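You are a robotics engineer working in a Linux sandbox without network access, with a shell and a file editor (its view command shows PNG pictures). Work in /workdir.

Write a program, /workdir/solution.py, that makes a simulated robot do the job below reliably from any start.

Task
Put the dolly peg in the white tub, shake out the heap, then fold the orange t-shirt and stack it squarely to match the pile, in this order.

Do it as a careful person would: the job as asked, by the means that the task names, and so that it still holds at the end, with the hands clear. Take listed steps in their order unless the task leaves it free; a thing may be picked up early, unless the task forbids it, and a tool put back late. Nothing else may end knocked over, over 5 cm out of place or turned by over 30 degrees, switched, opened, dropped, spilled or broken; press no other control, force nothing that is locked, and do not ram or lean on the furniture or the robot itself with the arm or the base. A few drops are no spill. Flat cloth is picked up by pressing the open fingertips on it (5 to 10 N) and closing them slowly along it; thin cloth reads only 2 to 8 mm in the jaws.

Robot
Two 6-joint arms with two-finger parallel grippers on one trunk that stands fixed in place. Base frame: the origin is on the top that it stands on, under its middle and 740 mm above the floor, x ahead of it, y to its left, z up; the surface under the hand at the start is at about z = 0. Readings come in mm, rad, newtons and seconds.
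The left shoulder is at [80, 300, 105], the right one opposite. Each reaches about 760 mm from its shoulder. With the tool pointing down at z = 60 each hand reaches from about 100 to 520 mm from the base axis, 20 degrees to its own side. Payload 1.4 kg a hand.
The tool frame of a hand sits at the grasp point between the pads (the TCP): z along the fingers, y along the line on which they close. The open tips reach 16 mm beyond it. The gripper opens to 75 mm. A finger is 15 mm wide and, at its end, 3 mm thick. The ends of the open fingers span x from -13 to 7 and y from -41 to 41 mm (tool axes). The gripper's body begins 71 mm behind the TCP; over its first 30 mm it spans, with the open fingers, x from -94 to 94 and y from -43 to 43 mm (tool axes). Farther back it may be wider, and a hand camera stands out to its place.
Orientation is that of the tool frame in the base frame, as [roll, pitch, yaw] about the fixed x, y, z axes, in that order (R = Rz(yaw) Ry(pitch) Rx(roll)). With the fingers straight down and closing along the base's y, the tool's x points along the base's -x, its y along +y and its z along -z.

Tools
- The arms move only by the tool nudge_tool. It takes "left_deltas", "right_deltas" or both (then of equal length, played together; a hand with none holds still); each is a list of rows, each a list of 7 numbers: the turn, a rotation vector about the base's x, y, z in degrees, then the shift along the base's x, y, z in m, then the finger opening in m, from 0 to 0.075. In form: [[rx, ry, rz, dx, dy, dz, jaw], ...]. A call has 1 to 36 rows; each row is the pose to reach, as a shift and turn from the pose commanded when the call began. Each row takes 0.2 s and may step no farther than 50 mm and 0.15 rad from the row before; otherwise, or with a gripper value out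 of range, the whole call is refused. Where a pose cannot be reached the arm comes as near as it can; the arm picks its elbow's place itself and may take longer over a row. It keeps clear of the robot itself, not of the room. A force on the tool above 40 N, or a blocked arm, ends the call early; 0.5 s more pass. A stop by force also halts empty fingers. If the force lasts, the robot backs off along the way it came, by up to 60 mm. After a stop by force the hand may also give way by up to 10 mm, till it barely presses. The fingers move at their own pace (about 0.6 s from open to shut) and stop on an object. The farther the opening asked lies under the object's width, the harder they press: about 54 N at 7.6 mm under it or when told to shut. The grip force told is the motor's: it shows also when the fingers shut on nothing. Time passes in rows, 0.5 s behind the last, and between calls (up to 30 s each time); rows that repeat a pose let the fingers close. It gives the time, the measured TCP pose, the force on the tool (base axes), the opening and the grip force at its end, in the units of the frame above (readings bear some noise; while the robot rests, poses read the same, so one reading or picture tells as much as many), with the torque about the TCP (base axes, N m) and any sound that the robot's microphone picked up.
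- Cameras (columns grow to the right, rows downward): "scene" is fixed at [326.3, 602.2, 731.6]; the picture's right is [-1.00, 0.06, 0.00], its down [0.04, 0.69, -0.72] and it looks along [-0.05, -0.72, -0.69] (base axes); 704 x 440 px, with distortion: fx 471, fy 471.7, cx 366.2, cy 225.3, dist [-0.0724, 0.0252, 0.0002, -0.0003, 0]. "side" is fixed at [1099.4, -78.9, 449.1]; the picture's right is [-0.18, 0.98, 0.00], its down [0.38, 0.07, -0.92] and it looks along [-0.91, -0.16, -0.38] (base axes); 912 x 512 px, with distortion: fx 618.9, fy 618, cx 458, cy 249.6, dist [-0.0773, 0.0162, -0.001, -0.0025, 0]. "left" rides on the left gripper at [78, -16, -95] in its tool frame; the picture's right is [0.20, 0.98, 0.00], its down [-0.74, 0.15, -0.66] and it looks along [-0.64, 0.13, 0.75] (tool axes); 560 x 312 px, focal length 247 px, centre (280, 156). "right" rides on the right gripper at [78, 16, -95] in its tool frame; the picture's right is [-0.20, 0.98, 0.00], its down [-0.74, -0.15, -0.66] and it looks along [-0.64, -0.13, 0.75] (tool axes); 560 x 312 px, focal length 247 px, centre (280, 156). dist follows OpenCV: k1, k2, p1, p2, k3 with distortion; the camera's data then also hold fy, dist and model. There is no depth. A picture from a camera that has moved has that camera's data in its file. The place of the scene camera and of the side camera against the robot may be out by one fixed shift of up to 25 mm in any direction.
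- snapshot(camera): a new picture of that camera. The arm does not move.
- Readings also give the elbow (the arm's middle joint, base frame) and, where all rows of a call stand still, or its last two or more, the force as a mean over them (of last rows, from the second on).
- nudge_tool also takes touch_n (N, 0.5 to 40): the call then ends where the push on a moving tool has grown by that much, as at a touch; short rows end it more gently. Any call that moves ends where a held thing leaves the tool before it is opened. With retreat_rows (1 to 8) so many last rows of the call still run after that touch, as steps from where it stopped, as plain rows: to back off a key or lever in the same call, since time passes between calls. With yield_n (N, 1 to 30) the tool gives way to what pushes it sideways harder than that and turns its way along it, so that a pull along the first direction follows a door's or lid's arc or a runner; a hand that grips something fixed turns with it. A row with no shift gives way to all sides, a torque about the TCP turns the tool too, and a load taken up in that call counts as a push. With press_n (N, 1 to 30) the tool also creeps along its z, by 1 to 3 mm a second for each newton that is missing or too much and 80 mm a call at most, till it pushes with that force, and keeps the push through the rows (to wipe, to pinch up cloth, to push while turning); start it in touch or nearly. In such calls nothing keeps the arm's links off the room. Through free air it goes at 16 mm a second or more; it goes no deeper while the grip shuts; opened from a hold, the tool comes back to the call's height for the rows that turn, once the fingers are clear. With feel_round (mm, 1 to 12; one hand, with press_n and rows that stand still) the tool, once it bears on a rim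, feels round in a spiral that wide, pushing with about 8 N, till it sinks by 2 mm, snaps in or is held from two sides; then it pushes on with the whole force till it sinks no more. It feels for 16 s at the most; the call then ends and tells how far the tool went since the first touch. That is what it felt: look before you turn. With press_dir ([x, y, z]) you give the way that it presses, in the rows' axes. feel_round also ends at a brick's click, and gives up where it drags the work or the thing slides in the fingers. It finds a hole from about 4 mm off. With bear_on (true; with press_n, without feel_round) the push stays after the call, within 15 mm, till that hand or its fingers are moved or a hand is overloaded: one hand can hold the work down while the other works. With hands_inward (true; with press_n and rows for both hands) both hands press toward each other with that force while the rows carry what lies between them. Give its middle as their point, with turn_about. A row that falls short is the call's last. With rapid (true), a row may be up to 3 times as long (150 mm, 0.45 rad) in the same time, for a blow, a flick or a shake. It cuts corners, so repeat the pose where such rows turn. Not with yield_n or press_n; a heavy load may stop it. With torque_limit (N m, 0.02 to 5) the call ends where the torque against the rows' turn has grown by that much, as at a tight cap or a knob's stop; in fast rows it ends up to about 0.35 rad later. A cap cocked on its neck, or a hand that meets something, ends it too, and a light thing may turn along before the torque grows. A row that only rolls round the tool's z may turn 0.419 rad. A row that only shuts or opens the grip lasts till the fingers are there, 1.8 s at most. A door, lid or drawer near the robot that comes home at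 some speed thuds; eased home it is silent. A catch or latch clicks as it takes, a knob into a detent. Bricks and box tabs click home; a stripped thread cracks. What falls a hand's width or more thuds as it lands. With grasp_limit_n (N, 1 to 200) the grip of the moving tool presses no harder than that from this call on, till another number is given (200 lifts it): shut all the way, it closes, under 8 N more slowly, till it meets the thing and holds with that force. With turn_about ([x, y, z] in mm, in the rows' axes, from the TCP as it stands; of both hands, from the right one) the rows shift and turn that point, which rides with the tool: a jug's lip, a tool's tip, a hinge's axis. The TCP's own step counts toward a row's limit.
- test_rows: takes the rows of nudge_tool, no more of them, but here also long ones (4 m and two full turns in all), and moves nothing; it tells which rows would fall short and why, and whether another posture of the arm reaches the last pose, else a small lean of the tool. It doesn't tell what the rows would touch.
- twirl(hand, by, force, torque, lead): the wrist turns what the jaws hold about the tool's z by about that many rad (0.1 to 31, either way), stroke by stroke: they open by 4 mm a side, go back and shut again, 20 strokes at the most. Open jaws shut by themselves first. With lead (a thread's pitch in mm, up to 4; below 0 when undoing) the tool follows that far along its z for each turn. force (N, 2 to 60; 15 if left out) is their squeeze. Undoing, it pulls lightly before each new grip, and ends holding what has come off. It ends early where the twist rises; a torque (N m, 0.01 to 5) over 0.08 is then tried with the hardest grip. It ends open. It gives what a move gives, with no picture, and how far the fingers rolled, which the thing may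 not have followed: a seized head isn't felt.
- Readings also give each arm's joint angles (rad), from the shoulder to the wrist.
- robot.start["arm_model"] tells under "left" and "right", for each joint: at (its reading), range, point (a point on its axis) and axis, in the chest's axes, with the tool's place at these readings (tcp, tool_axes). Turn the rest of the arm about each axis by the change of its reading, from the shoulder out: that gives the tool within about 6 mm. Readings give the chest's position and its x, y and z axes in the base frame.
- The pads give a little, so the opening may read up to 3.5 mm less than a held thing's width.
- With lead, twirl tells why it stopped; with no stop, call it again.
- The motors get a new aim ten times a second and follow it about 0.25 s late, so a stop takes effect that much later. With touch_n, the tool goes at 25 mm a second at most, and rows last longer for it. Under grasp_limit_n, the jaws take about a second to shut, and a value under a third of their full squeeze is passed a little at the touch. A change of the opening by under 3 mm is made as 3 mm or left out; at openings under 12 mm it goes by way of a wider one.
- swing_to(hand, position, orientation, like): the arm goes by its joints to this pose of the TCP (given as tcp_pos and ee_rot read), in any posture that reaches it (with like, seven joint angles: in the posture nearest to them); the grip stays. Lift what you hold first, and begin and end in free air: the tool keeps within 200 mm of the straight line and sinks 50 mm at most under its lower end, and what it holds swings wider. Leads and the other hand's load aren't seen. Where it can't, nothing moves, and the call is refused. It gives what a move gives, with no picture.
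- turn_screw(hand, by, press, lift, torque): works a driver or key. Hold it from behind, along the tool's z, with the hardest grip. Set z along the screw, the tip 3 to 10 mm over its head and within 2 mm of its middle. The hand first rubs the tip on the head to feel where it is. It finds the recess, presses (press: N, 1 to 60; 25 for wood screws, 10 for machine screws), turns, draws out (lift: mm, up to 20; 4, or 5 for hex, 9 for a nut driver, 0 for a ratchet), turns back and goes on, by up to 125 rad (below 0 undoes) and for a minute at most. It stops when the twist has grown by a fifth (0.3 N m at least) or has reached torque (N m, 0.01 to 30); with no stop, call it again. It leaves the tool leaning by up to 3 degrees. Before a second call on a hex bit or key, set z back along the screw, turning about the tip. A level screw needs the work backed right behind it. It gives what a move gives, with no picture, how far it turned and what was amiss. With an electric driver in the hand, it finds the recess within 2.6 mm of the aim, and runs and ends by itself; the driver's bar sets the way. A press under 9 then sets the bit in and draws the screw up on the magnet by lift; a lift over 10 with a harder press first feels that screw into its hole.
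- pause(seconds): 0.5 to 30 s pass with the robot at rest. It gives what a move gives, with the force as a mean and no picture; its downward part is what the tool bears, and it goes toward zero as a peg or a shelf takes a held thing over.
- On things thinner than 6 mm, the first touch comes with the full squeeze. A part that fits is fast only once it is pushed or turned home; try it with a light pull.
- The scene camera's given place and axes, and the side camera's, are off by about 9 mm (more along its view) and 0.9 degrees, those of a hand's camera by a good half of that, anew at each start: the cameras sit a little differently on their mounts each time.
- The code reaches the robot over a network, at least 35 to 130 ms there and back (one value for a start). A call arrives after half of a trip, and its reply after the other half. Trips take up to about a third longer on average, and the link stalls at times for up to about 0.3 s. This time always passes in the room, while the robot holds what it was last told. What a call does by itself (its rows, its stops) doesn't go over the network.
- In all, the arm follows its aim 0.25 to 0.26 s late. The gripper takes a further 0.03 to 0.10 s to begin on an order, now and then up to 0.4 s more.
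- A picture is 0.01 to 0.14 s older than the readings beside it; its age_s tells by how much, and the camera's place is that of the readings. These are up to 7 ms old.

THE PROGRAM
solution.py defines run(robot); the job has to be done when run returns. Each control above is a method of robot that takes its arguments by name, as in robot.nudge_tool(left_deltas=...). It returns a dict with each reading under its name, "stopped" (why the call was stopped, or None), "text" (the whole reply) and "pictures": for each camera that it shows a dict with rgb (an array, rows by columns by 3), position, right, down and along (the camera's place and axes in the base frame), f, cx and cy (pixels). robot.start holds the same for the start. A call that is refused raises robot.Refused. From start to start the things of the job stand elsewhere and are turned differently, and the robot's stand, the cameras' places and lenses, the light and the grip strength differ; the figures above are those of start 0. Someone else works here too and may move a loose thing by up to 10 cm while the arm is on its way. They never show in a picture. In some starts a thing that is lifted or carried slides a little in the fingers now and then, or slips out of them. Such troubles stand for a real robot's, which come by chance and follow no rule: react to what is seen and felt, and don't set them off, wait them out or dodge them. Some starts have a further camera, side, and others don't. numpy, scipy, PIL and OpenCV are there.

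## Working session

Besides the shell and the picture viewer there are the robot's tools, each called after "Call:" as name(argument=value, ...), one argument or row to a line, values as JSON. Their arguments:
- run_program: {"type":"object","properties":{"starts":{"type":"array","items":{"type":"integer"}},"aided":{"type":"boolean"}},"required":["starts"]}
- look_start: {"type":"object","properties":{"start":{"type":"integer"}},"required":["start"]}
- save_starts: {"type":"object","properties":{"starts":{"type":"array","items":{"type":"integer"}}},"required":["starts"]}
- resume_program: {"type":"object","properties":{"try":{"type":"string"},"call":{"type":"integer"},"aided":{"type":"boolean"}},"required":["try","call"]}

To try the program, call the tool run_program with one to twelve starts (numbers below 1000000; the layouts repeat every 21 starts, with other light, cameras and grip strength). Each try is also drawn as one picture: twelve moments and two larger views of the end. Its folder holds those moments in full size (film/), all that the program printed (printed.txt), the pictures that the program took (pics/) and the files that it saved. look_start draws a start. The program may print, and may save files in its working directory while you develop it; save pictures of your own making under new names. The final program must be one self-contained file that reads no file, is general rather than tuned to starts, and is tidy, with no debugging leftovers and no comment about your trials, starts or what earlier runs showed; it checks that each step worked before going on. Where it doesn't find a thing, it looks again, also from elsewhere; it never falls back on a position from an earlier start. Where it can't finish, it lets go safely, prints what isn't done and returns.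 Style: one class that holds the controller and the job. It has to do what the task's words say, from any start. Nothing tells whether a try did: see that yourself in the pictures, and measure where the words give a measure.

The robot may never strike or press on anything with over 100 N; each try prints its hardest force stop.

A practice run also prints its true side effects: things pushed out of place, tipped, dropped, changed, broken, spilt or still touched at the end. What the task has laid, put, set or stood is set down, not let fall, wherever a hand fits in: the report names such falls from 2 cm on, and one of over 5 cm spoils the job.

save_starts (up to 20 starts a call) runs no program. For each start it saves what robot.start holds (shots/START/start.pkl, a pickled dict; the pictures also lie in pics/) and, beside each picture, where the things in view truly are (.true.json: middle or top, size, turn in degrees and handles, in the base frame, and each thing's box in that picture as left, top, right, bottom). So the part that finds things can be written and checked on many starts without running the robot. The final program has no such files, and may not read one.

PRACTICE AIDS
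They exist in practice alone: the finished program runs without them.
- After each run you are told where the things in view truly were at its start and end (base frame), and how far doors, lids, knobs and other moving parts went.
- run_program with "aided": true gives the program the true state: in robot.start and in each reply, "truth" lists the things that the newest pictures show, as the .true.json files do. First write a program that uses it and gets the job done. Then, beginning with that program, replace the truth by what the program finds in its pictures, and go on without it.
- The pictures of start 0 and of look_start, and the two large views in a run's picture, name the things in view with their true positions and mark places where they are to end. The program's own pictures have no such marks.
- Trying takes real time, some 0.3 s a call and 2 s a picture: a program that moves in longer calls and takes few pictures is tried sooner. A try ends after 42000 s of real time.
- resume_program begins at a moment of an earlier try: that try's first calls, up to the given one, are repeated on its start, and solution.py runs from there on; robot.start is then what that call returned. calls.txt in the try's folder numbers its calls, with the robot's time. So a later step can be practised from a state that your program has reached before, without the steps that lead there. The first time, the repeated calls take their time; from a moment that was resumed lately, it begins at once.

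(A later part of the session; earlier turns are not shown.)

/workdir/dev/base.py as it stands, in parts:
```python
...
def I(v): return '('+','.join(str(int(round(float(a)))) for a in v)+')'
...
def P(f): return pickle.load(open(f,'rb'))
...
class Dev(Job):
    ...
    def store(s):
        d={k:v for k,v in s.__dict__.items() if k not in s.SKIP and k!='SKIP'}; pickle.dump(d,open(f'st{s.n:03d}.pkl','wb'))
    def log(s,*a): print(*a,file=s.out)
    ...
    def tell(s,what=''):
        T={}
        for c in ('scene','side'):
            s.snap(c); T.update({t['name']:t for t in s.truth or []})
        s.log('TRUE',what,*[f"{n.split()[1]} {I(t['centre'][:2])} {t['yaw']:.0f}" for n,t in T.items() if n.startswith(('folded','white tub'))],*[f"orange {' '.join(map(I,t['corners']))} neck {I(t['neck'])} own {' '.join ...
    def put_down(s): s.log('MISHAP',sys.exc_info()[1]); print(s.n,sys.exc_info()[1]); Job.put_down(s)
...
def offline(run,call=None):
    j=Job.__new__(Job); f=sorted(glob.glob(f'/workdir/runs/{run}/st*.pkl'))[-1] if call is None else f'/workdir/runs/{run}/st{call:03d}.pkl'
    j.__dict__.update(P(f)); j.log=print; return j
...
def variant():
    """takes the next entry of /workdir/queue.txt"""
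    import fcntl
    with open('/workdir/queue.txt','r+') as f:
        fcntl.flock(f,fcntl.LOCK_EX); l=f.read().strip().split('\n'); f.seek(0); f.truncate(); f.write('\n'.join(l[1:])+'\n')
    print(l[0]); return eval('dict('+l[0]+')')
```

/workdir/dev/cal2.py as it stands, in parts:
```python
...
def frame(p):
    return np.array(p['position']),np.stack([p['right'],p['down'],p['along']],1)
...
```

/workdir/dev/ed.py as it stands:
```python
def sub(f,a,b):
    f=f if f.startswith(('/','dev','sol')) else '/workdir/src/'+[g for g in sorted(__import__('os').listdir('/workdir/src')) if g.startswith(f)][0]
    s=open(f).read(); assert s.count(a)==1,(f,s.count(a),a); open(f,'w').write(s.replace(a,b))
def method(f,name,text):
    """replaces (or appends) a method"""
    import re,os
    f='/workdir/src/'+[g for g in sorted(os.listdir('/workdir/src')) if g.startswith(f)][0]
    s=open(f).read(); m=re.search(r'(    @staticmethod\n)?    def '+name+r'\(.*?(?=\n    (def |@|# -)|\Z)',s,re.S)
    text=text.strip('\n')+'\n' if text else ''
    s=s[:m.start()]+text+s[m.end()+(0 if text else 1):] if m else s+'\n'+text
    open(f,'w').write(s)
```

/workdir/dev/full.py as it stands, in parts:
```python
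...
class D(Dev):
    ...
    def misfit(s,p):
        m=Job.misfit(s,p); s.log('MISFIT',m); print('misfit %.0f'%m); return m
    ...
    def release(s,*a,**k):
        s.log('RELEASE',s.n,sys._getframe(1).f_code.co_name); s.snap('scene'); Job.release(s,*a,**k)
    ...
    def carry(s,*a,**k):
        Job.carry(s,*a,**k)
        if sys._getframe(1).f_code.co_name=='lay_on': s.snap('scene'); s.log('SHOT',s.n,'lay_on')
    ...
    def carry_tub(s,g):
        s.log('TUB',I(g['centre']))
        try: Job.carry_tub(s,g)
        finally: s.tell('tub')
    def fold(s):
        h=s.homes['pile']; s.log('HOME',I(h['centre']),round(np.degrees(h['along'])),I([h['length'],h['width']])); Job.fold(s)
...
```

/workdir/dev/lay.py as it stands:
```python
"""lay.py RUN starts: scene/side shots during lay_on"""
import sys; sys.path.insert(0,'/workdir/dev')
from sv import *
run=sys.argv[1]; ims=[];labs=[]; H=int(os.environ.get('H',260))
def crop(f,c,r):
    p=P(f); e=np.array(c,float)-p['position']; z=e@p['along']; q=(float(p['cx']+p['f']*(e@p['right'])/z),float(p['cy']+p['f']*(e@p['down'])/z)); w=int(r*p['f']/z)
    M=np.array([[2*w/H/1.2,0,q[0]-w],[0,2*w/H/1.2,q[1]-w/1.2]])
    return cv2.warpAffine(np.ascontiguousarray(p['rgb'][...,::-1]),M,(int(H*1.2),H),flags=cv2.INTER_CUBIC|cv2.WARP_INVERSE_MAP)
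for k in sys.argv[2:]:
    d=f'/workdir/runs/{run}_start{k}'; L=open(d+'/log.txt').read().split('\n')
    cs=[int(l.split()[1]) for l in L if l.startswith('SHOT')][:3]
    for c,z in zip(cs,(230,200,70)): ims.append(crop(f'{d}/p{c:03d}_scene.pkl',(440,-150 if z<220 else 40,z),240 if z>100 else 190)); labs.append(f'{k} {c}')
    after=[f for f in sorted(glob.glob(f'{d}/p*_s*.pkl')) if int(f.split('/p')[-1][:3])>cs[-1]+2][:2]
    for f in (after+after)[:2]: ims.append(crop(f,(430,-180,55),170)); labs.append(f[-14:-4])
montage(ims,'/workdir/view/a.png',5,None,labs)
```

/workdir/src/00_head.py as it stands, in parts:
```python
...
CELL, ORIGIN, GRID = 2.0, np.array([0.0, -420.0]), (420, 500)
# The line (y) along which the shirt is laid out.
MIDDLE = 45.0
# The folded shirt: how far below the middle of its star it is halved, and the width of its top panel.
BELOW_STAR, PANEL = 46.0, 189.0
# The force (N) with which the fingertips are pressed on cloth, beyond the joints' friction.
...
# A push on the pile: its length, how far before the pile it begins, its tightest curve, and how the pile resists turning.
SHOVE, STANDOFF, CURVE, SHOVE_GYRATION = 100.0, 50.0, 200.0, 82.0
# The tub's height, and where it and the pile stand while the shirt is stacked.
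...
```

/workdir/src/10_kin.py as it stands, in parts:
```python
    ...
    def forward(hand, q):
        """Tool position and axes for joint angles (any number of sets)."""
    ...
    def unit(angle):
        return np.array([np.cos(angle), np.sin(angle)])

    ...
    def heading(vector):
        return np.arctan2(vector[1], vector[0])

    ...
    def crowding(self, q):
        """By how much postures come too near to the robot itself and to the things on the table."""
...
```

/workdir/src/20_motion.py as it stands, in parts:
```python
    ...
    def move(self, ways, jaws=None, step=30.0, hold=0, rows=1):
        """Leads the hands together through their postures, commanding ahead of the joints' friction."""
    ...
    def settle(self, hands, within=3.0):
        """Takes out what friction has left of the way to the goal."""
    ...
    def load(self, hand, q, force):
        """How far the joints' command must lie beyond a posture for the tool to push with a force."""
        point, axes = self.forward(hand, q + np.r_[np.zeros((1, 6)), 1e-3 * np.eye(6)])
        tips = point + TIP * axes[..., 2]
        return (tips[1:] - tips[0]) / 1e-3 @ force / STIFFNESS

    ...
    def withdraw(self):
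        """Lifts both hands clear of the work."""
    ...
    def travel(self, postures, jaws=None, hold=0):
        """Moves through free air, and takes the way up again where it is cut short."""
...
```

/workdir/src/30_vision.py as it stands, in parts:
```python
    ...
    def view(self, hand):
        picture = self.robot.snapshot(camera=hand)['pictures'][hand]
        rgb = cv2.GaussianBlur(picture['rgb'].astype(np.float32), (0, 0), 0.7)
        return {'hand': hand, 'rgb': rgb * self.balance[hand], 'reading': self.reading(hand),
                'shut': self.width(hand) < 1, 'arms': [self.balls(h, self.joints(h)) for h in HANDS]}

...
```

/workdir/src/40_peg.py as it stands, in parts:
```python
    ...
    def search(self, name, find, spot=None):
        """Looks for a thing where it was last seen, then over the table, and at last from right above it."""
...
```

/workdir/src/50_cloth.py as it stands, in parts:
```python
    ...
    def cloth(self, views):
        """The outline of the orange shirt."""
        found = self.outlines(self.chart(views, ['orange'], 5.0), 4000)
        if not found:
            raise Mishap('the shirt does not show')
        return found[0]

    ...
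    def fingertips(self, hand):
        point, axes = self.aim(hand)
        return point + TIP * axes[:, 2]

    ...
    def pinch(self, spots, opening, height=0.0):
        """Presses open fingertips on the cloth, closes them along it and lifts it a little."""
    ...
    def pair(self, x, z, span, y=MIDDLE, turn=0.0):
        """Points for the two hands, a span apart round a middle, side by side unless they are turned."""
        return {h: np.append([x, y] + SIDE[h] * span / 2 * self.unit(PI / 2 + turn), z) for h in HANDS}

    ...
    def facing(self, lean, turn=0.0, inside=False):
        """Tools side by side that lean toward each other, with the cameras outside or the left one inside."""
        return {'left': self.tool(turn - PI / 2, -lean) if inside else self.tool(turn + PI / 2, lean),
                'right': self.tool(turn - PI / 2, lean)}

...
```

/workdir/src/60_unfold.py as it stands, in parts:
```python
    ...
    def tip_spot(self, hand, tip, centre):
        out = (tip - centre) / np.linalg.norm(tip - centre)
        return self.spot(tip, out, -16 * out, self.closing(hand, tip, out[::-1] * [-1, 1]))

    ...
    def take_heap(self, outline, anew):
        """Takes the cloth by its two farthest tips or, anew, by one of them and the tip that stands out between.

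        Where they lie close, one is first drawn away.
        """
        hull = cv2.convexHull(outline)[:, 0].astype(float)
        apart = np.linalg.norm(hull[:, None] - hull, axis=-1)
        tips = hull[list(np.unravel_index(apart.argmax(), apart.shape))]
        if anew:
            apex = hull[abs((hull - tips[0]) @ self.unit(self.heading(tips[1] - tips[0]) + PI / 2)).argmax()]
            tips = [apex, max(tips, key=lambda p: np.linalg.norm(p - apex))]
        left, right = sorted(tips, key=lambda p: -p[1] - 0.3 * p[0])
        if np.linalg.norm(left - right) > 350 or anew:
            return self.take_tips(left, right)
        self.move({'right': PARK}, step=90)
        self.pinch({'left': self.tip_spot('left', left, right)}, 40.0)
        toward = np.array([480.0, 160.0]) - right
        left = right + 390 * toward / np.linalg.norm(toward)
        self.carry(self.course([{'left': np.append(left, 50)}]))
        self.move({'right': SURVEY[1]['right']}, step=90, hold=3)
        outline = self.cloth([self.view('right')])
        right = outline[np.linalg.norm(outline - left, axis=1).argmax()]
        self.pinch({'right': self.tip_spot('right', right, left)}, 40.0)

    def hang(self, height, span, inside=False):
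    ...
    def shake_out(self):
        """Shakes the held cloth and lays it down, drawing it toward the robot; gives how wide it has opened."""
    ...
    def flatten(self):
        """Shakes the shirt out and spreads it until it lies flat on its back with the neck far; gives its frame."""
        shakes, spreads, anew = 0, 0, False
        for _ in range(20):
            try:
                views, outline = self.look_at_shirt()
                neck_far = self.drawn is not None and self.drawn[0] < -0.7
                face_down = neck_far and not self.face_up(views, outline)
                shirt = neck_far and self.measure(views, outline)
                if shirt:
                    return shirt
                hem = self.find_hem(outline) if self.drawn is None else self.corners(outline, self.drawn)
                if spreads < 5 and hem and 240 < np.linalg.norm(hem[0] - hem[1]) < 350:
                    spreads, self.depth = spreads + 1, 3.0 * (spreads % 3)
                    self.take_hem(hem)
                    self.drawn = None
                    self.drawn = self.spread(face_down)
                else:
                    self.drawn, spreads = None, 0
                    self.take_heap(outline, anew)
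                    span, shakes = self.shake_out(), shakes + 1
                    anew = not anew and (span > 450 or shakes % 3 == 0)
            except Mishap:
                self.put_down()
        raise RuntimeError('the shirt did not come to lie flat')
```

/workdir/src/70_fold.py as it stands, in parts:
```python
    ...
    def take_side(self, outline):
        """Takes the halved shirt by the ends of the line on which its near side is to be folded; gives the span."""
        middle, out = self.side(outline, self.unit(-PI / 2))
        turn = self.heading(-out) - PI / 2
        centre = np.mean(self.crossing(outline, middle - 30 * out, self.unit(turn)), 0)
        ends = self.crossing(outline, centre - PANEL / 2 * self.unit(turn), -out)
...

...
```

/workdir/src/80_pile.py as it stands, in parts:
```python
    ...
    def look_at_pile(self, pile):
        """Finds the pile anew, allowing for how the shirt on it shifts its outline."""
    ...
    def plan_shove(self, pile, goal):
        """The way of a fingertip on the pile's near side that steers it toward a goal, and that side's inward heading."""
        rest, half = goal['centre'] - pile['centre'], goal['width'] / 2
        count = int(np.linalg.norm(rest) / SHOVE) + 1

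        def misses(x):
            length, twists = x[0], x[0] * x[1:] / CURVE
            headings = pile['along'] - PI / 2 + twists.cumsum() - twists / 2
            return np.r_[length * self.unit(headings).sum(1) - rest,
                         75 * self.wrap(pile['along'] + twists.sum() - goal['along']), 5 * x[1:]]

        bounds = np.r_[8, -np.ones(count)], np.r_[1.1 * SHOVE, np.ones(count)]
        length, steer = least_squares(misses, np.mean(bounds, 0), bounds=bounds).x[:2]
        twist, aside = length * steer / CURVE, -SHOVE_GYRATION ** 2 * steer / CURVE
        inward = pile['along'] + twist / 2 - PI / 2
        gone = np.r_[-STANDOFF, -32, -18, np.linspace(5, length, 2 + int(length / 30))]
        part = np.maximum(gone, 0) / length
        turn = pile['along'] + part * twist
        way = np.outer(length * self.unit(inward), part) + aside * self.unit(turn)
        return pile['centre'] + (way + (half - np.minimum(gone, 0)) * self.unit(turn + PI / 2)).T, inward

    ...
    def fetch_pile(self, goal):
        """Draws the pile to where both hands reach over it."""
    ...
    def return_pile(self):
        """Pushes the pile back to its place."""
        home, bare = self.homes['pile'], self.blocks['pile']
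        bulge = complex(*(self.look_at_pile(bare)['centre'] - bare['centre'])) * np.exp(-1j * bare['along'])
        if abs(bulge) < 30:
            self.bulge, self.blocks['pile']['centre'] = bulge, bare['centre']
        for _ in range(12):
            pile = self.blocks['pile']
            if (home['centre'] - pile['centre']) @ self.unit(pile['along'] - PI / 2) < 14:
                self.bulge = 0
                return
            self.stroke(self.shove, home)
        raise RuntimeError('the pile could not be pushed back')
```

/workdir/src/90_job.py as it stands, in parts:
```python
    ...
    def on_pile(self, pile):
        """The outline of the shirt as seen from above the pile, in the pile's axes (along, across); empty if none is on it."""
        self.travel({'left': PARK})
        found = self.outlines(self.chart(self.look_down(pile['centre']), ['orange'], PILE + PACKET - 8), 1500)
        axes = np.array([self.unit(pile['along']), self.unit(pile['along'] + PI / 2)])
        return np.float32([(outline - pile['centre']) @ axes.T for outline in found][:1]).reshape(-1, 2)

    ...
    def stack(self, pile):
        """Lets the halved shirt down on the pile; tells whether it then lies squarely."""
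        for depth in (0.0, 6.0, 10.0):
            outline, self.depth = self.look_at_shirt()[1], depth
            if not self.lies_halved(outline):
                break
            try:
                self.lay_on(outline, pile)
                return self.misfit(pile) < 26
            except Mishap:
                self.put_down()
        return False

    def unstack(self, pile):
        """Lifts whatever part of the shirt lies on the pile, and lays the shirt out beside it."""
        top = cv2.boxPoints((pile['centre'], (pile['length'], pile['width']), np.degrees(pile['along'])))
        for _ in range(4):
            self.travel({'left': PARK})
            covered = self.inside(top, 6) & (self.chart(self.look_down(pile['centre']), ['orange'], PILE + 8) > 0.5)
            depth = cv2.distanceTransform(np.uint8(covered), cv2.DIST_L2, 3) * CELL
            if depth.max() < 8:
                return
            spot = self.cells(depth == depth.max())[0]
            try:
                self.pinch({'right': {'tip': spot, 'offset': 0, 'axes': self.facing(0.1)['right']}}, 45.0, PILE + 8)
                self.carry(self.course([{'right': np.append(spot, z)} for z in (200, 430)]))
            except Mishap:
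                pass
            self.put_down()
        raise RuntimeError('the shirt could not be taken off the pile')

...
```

View /workdir/view/a.png

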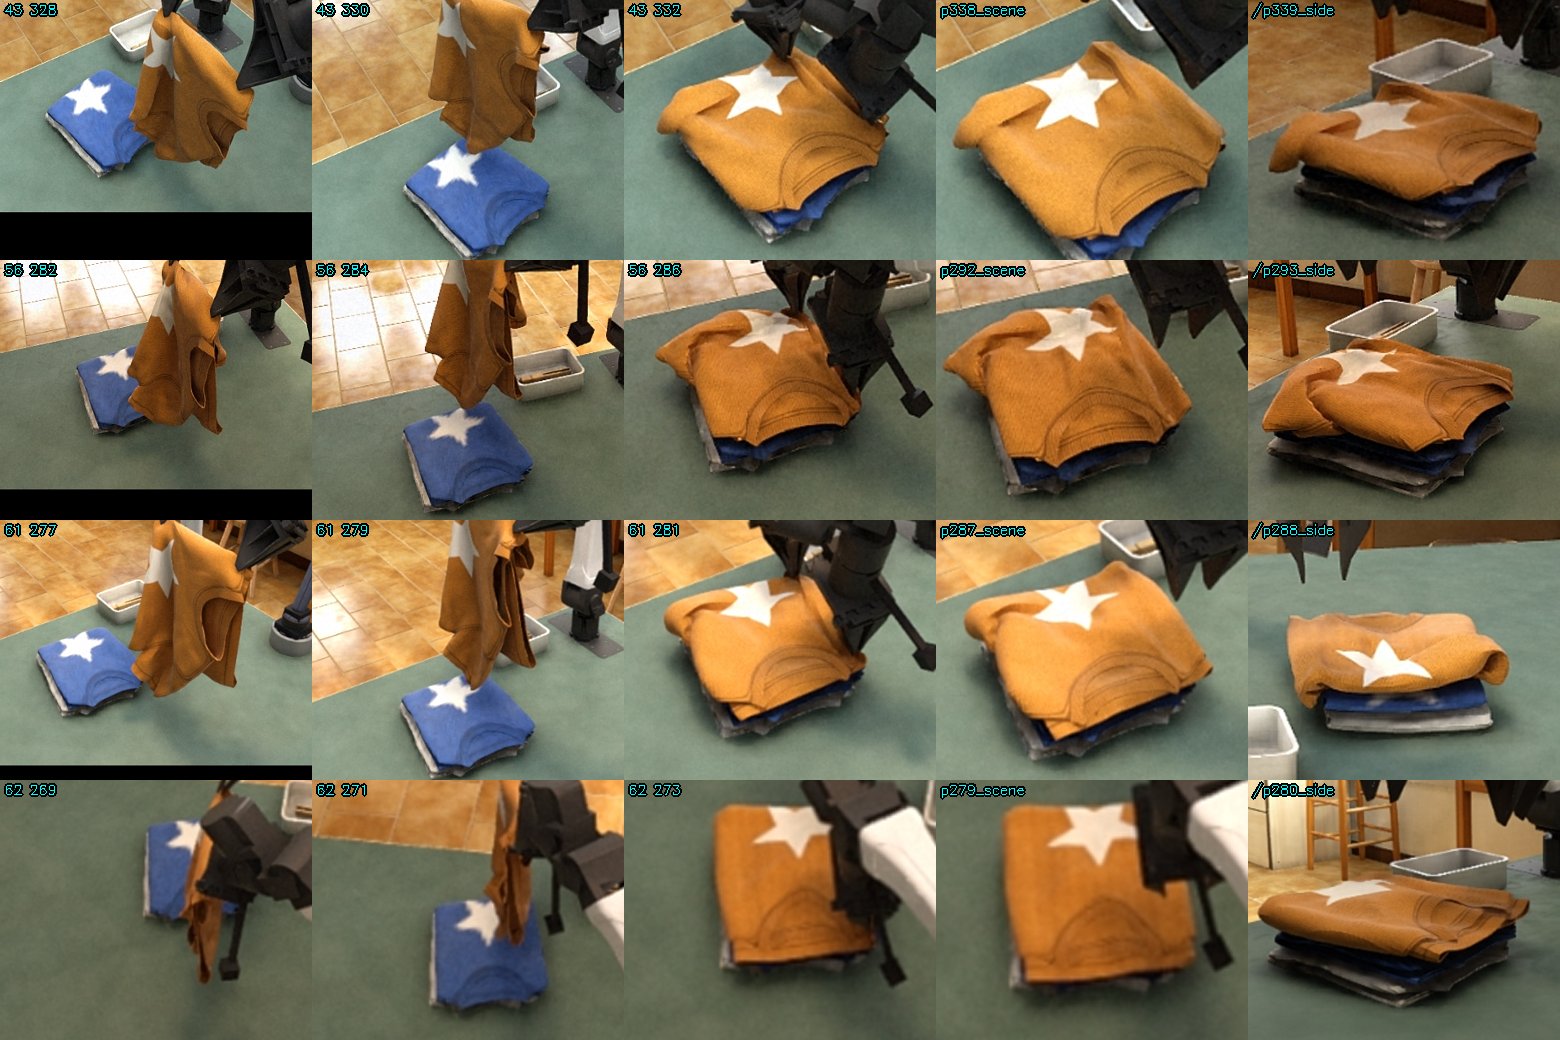

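```bash
cd /workdir; cat > dev/span.py <<'EOF'
import sys; sys.path.insert(0,'/workdir/dev')
from sv import *
import re
for run in sys.argv[1:]:
  for d in sorted(glob.glob(f'/workdir/runs/{run}_*'),key=lambda d:int(d.split('start')[-1].split('_')[0])):
    r=d.split('/')[-1]; L=open(d+'/log.txt').read().split('\n'); j=offline(r); D={}
    with open(d+'/dyn.pkl','rb') as f:
        while True:
            try: n,x=pickle.load(f); D[n]=x
            except EOFError: break
    for i,l in enumerate(L):
        if not l.startswith('LAY'): continue
        out=[]
        for m in L[i:i+24]:
            g=re.match(r'\[(\d+)\] (pinch<take_line|lay_on<)',m)
            if g:
                x=D[int(g[1])]; t={}
                for h in HANDS:
                    p,a=j.forward(h,x[h][1]+j.error[h][:6]); t[h]=p+TIP*a[:,2]
                e=t['left']-t['right']; out.append('%d/%+d'%(np.linalg.norm(e),e[2]))
        print(r[4:],' '.join(out[2:]),[m.split('refind')[1] for m in L[i:i+8] if 'refind' in m])
EOF
python dev/span.py 057 055; H=200 python dev/lay.py 057 44 45 46 48 49 50 55 58
```

```text
start43 154/-1 154/-3 155/-2 149/+0 153/-5 152/+8 151/-1 [' left (276,156) (0,0)', ' right (284,-54) (1,8)']
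start44 170/-2 170/-2 171/-3 168/+3 173/-4 166/+4 167/+0 [' left (261,164) (2,6)', ' right (271,-50) (0,2)']
start45 167/-2 168/-3 169/-3 163/+1 167/-3 164/+1 165/-3 [' left (277,166) (0,0)', ' right (282,-58) (0,10)']
start46 148/+0 148/-1 149/-1 144/+3 148/-4 147/+2 145/-2 [' left (265,160) (2,-10)', ' right (268,-54) (0,8)']
start48 160/+0 160/+0 160/+0 155/+2 161/-3 157/+2 156/-3 [' left (272,152) (1,6)', ' right (280,-56) (0,6)']
start49 163/-2 163/-5 164/-3 160/+0 167/-7 164/+8 162/+0 [' left (283,158) (-1,2)', ' right (295,-50) (0,0)']
start50 150/-2 149/-2 151/-2 145/+4 150/-8 144/-3 144/-1 [' left (268,156) (2,-5)', ' right (271,-54) (1,9)']
start55 160/+1 159/+1 160/+2 153/-1 163/-4 160/+2 157/+0 [' left (269,162) (2,-8)', ' right (272,-56) (0,2)']
start56 159/-2 159/-2 159/-2 158/+5 159/+4 157/+5 157/-5 [' left (282,156) (0,2)', ' right (290,-56) (1,8)']
start58 157/+0 156/+1 158/+1 152/+4 159/-6 157/+2 154/-3 [' left (273,162) (2,-2)', ' right (281,-54) (0,8)']
start61 159/+0 159/+0 159/+1 158/+3 161/-6 159/+6 158/-2 [' left (273,158) (2,2)', ' right (281,-54) (0,6)']
start62 162/-2 163/-4 166/-3 161/+5 168/-1 162/+13 163/-1 [' left (277,164) (1,2)', ' right (285,-58) (-1,12)']
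start1 182/-7 182/-8 181/-8 177/+6 179/-7 175/+6 176/-3 [' left (277,174) (1,6)', ' right (289,-56) (0,10)']
start4 155/+1 155/+1 158/+1 154/+3 160/+0 156/+6 152/+1 [' left (262,164) (1,-5)', ' right (264,-54) (-1,8)']
start9 163/+0 163/+1 162/+1 157/+4 161/-7 160/-1 159/+0 [' left (269,158) (1,0)', ' right (267,-50) (2,0)']
start10 163/-2 162/-3 163/-4 158/+2 165/-5 158/+5 163/-5 [' left (268,160) (12,22)', ' right (261,-36) (0,10)']
start11 173/-1 175/-2 176/-2 171/+5 178/-3 171/+7 173/-3 [' left (269,162) (1,6)', ' right (283,-60) (0,6)']
start12 170/-1 170/-3 171/-2 165/+2 172/-3 168/+4 169/-2 [' left (268,164) (0,0)', ' right (270,-56) (0,4)']
start15 150/+0 150/+0 152/+0 146/+2 154/-2 152/-2 146/-4 [' left (264,154) (0,-2)', ' right (272,-56) (0,8)']
start16 154/-2 156/-3 158/-3 154/+4 160/-1 155/+1 155/-5 [' left (261,174) (0,-4)', ' right (273,-42) (0,10)']
start17 182/+1 183/+1 182/+2 178/+6 180/+3 181/+3 183/-3 [' left (275,168) (-1,2)', ' right (286,-56) (0,-4)']
start18 165/-2 164/-3 163/-4 159/+5 164/+0 162/+0 162/-3 [' left (263,160) (-1,2)', ' right (279,-54) (0,6)']
start21 194/+0 193/+0 195/+0 190/+2 195/-2 187/+3 192/-7 [' left (265,204) (2,-3)', ' right (259,-38) (0,-2)']
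start26 124/-2 124/-2 128/-2 125/+2 129/+2 128/+8 128/-5 [' left (255,142) (6,0)', ' right (257,-40) (0,5)']
```

View /workdir/view/a.png

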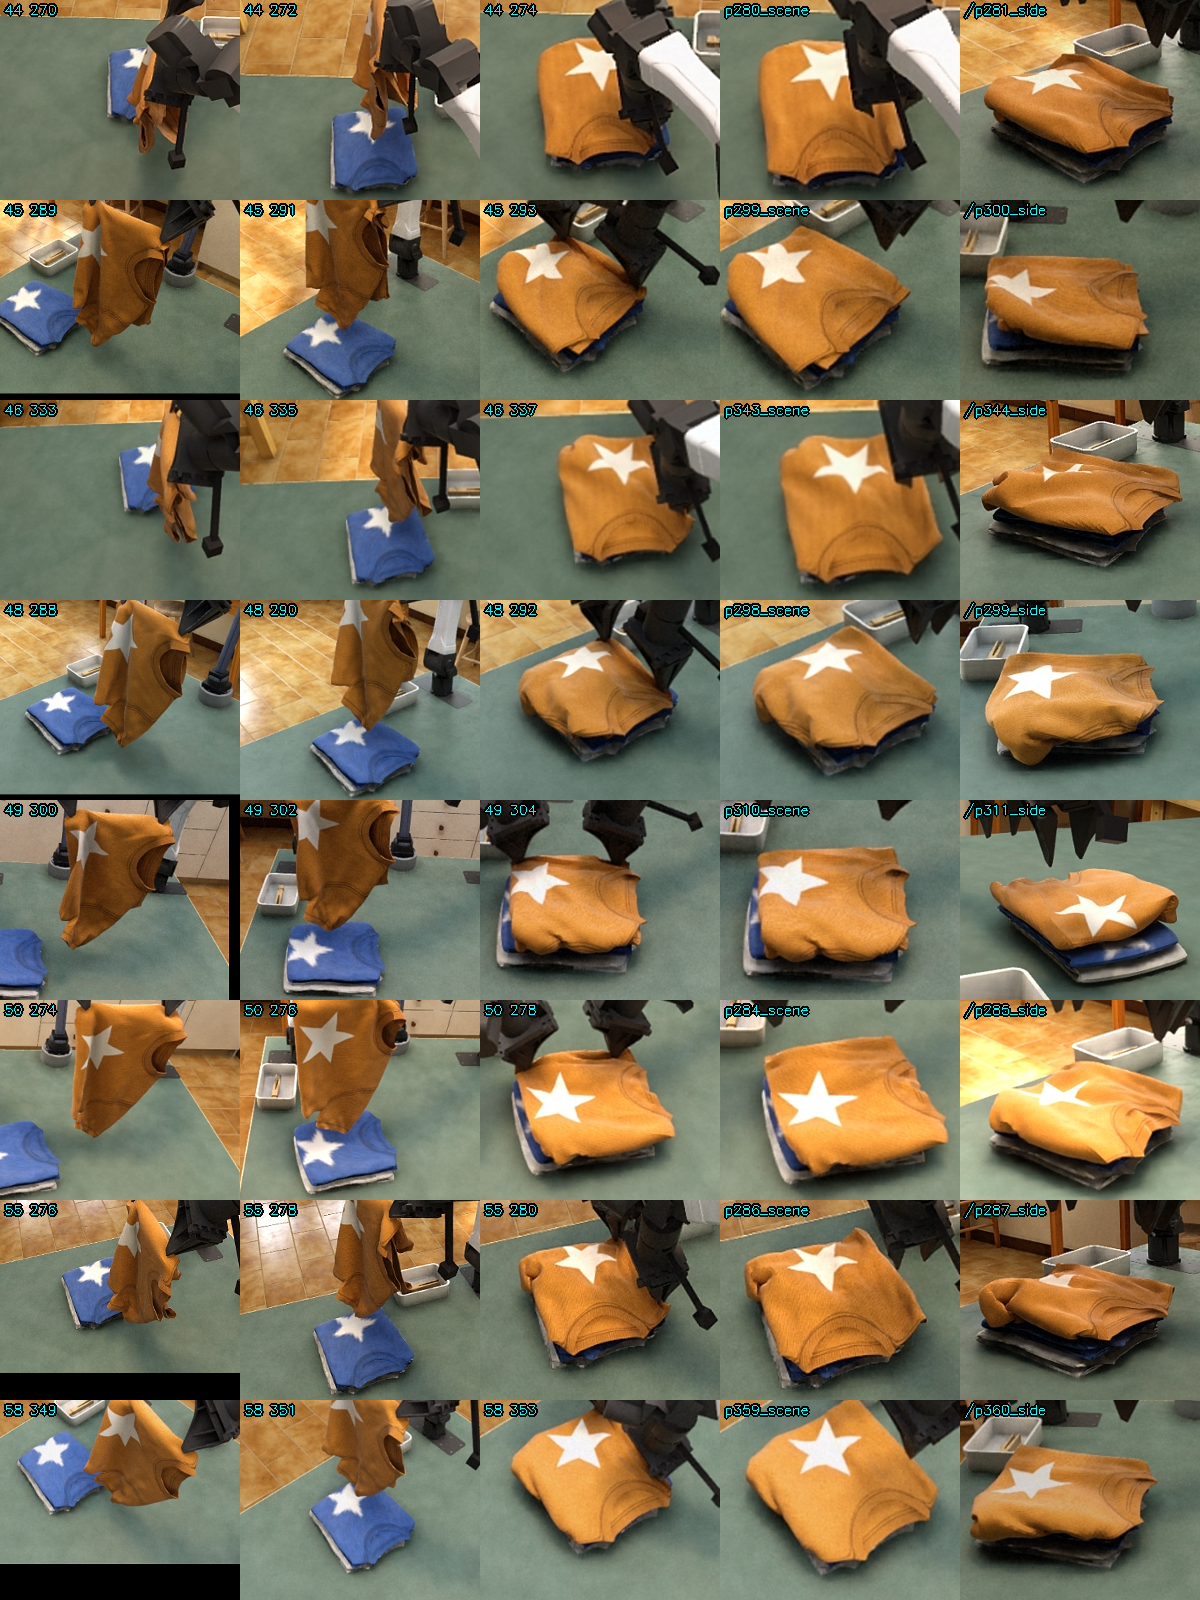

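```bash
cd /workdir; cat > /tmp/e.py <<'EOF'
import sys; sys.path.insert(0,'/workdir/dev')
from ed import *
sub('60','''        self.move({'right': PARK}, step=90)
        self.pinch({'left': self.tip_spot('left', left, right)}, 40.0)
        toward = np.array([480.0, 160.0]) - right
        left = right + 390 * toward / np.linalg.norm(toward)
        self.carry(self.course([{'left': np.append(left, 50)}]))
        self.move({'right': SURVEY[1]['right']}, step=90, hold=3)
        outline = self.cloth([self.view('right')])
        right = outline[np.linalg.norm(outline - left, axis=1).argmax()]
        self.pinch({'right': self.tip_spot('right', right, left)}, 40.0)
''','''        (first, tip), (second, tail) = [('left', left), ('right', right)][::1 if left[1] + right[1] < 0 else -1]
        self.move({second: PARK}, step=90)
        self.pinch({first: self.tip_spot(first, tip, tail)}, 40.0)
        tip = tail + 390 * self.unit(self.heading(DRAW_TO[first] - tail))
        self.carry(self.course([{first: np.append(tip, 50)}]))
        self.move({second: SURVEY[1][second]}, step=90, hold=3)
        outline = self.cloth([self.view(second)])
        tail = outline[np.linalg.norm(outline - tip, axis=1).argmax()]
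        self.pinch({second: self.tip_spot(second, tail, tip)}, 40.0)
''')
sub('00','''# The line (y) along which the shirt is laid out.
MIDDLE = 45.0
''','''# The line (y) along which the shirt is laid out, and the places toward which either hand draws a heap apart.
MIDDLE = 45.0
DRAW_TO = {'left': np.array([480.0, 160.0]), 'right': np.array([390.0, -130.0])}
''')
sub('60','shakes, spreads, anew = 0, 0, False','shakes, spreads, misses, anew = 0, 0, 0, False')
sub('60','''                    self.drawn, spreads = None, 0
                    self.take_heap(outline, anew)
                    span, shakes = self.shake_out(), shakes + 1
                    anew = not anew and (span > 450 or shakes % 3 == 0)
            except Mishap:
                self.put_down()
''','''                    self.drawn, spreads, self.depth = None, 0, 18.0 * (misses % 4)
                    self.take_heap(outline, anew)
                    span, shakes = self.shake_out(), shakes + 1
                    anew = not anew and (span > 450 or shakes % 3 == 0)
                misses = 0
            except Mishap:
                misses += 1
                anew ^= misses % 4 == 0
                self.put_down()
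''')
sub('60','''        """Shakes the shirt out and spreads it until it lies flat on its back with the neck far; gives its frame."""
''','''        """Shakes the shirt out and spreads it until it lies flat on its back with the neck far; gives its frame.

        After each miss it grasps deeper, and at last elsewhere.
        """
''')
sub('80',"goal['centre'] - pile['centre'], goal['width'] / 2\n","goal['centre'] - pile['centre'], goal['width'] / 2 - 8\n")
sub('80',"np.r_[-STANDOFF, -32, -18, np.linspace(5, length, 2 + int(length / 30))]","np.r_[-STANDOFF, -40, -24, np.linspace(0, length, 2 + int(length / 30))]")
sub('00','SHOVE_GYRATION = 100.0, 50.0, 200.0, 82.0','SHOVE_GYRATION = 100.0, 58.0, 200.0, 82.0')
sub('80','''        for _ in range(12):
            pile = self.blocks['pile']
            if (home['centre'] - pile['centre']) @ self.unit(pile['along'] - PI / 2) < 14:''','''        for count in range(13):
            pile = self.blocks['pile']
            if (home['centre'] - pile['centre']) @ self.unit(pile['along'] - PI / 2) < max(14, 4 * count - 8):''')
sub('90',"['orange'], PILE + PACKET - 8), 1500)","['orange'], PILE + PACKET + 4), 1500)")
sub('90',"self.misfit(pile) < 26","self.misfit(pile) < 25")
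sub('90',"self.facing(0.1)['right']}}, 45.0, PILE + 8)","self.facing(0.1)['right']}}, 28.0, PILE + 8)")
sub('00','BELOW_STAR, PANEL = 46.0, 189.0','BELOW_STAR, PANEL = 48.0, 180.0')
EOF
python /tmp/e.py; cat > dev/x058.py <<'EOF'
from full import *
import full
class X(D):
    def spot(s,tip,out,offset,axes,play=80.0):
        if getattr(s,'in_side',False) and out[1]<-0.5: offset=offset*s.P['k']/26
        return D.spot(s,tip,out,offset,axes,play)
    def lay_on(s,outline,pile):
        s.log('LAY',I(pile['centre']),round(np.degrees(pile['along'])),I([pile['length'],pile['width']]))
        s.in_side=True
        try: span0, turn = s.take_side(outline)-6, pile['along'] - PI / 2
        finally: s.in_side=False
        seq=s.P['seq']; span=span0+seq[0][0]; PANEL=base.PANEL
        x, y = np.mean([s.fingertips(h)[:2] for h in HANDS], 0)
        way = [s.pair(x + ahead, z, span, y - aside) for ahead, aside, z in ((30, 0, 110), (85, 0, 270), (95, 25, 375))]
        s.carry(s.course(way, s.facing(0.3)))
        near, far = 14.5 - PANEL / 2, 22.5 + PANEL / 2
        centre = pile['centre'] - 6 * s.unit(pile['along']) - (s.P['k']-26)/2*-1*s.unit(pile['along'])
        def course(way,span):
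            way = [(*(centre + ahead * s.unit(turn)), PILE + z) for ahead, z in way]
            return s.course([s.pair(x, z, span, y, turn) for x, y, z in way], s.facing(0.3, turn))
        for i,(extra,drag) in enumerate(seq):
            span=span0+extra
            if i: Job.carry(s,course(((near+40,70),(near+70,200),(far-165,PANEL+165)),span))
            first=((far - 165, PANEL + 165), (far - 80, PANEL + 72), (far - 10, PANEL + 15), (far, PANEL)) if not drag else ((far-200,PANEL+165),(far-190,PANEL+45),(far-120,PANEL),(far-50,PANEL),(far+15,PANEL),(far-10,PANEL-8))
            ways=course(first+((far - 60, PANEL - 36),(near + 68, 70), (near + 33, 45), (near, 22)),span)
            s.log('VARIANT',i,extra,drag)
            s.carry({h: way[0] for h, way in ways.items()}, hold=3)
            s.carry({h: way[1:] for h, way in ways.items()}, step=30, hold=1)
            s.tell(f'var {i} {extra} {drag} {s.n}')
        s.settle(HANDS); s.release(36.0); s.withdraw(); s.tell('laid')
    def fold_and_stack(s):
        s.homes['pile'] = s.look_at_pile(s.search('pile', s.find_pile))
        s.fold(); s.travel({'left': PARK}); s.carry_tub(TUB_ASIDE); pile = s.fetch_pile(PILE_NEAR)
        s.stack(pile)
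        if s.P.get('redo'):
            s.log('REDO'); s.unstack(pile); s.return_pile(); s.P['cap']=time.time()-s.t0+3000; s.flatten(); print('flat again')
        s.homes={}
def run(robot):
    j=X(robot); j.P=variant(); j.log('P',j.P)
    j.run(); j.tell('end'); j.store()
EOF
cat > solution.py <<'EOF'
import sys; sys.path.insert(0,'/workdir/dev')
from x058 import run
EOF
python - <<'EOF'
L=[]
for i in range(12):
    k=(26,17)[i%2]
    seq=[[(24,0),(6,0),(24,1),(36,0)],[(24,1),(24,0),(6,1),(6,0)],[(24,0),(24,1),(6,0),(24,0)]][i//2%3]
    L.append(f"k={k},seq={seq},redo={int(i%4<2)}".replace(' ',''))
open('/workdir/queue.txt','w').write('\n'.join(L)+'\n')
import sys; sys.path.insert(0,'/workdir/dev')
import x058
from base import *
# reach check of the drag path
j=offline('057_start43',327); pile=j.blocks['pile']; turn=pile['along']-PI/2; PANEL=180; near,far=14.5-90,112.5
way=((far-200,PANEL+165),(far-190,PANEL+45),(far-120,PANEL),(far-50,PANEL),(far+15,PANEL),(far-10,PANEL-8),(far - 60, PANEL - 36),(near + 68, 70), (near + 33, 45), (near, 22))
way=[(*(pile['centre']+a*j.unit(turn)),PILE+z) for a,z in way]
w=j.course([j.pair(x,z,180,y,turn) for x,y,z in way],j.facing(0.3,turn))
for i in range(len(way)): print(I(way[i]),[j.forward(h,w[h][i])[1][:,2] for h in HANDS],j.crowding({h:w[h][i] for h in HANDS}))
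EOF
```

```text
(340,-194,387) [array([ 0.29, -0.84, -0.46]), array([ 0.72,  0.23, -0.66])] 0.0
(350,-192,267) [array([ 0.22, -0.62, -0.75]), array([ 0.43,  0.26, -0.86])] 0.0
(418,-176,222) [array([ 0.31, -0.52, -0.8 ]), array([ 0.29,  0.29, -0.91])] 0.0
(486,-161,222) [array([ 0.36, -0.59, -0.72]), array([ 0.34,  0.3 , -0.89])] 0.0
(550,-146,222) [array([ 0.47, -0.6 , -0.64]), array([ 0.42,  0.3 , -0.86])] 0.0
(525,-152,214) [array([ 0.41, -0.6 , -0.69]), array([ 0.36,  0.34, -0.87])] 0.0
(477,-163,186) [array([ 0.31, -0.53, -0.79]), array([ 0.25,  0.27, -0.93])] 0.0
(418,-176,112) [array([ 0.14, -0.38, -0.92]), array([-0.01,  0.34, -0.94])] 0.0
(384,-184,87) [array([ 0.06, -0.34, -0.94]), array([-0.1 ,  0.37, -0.92])] 0.0
(352,-191,64) [array([ 0.02, -0.34, -0.94]), array([-0.12,  0.38, -0.92])] 0.0
```

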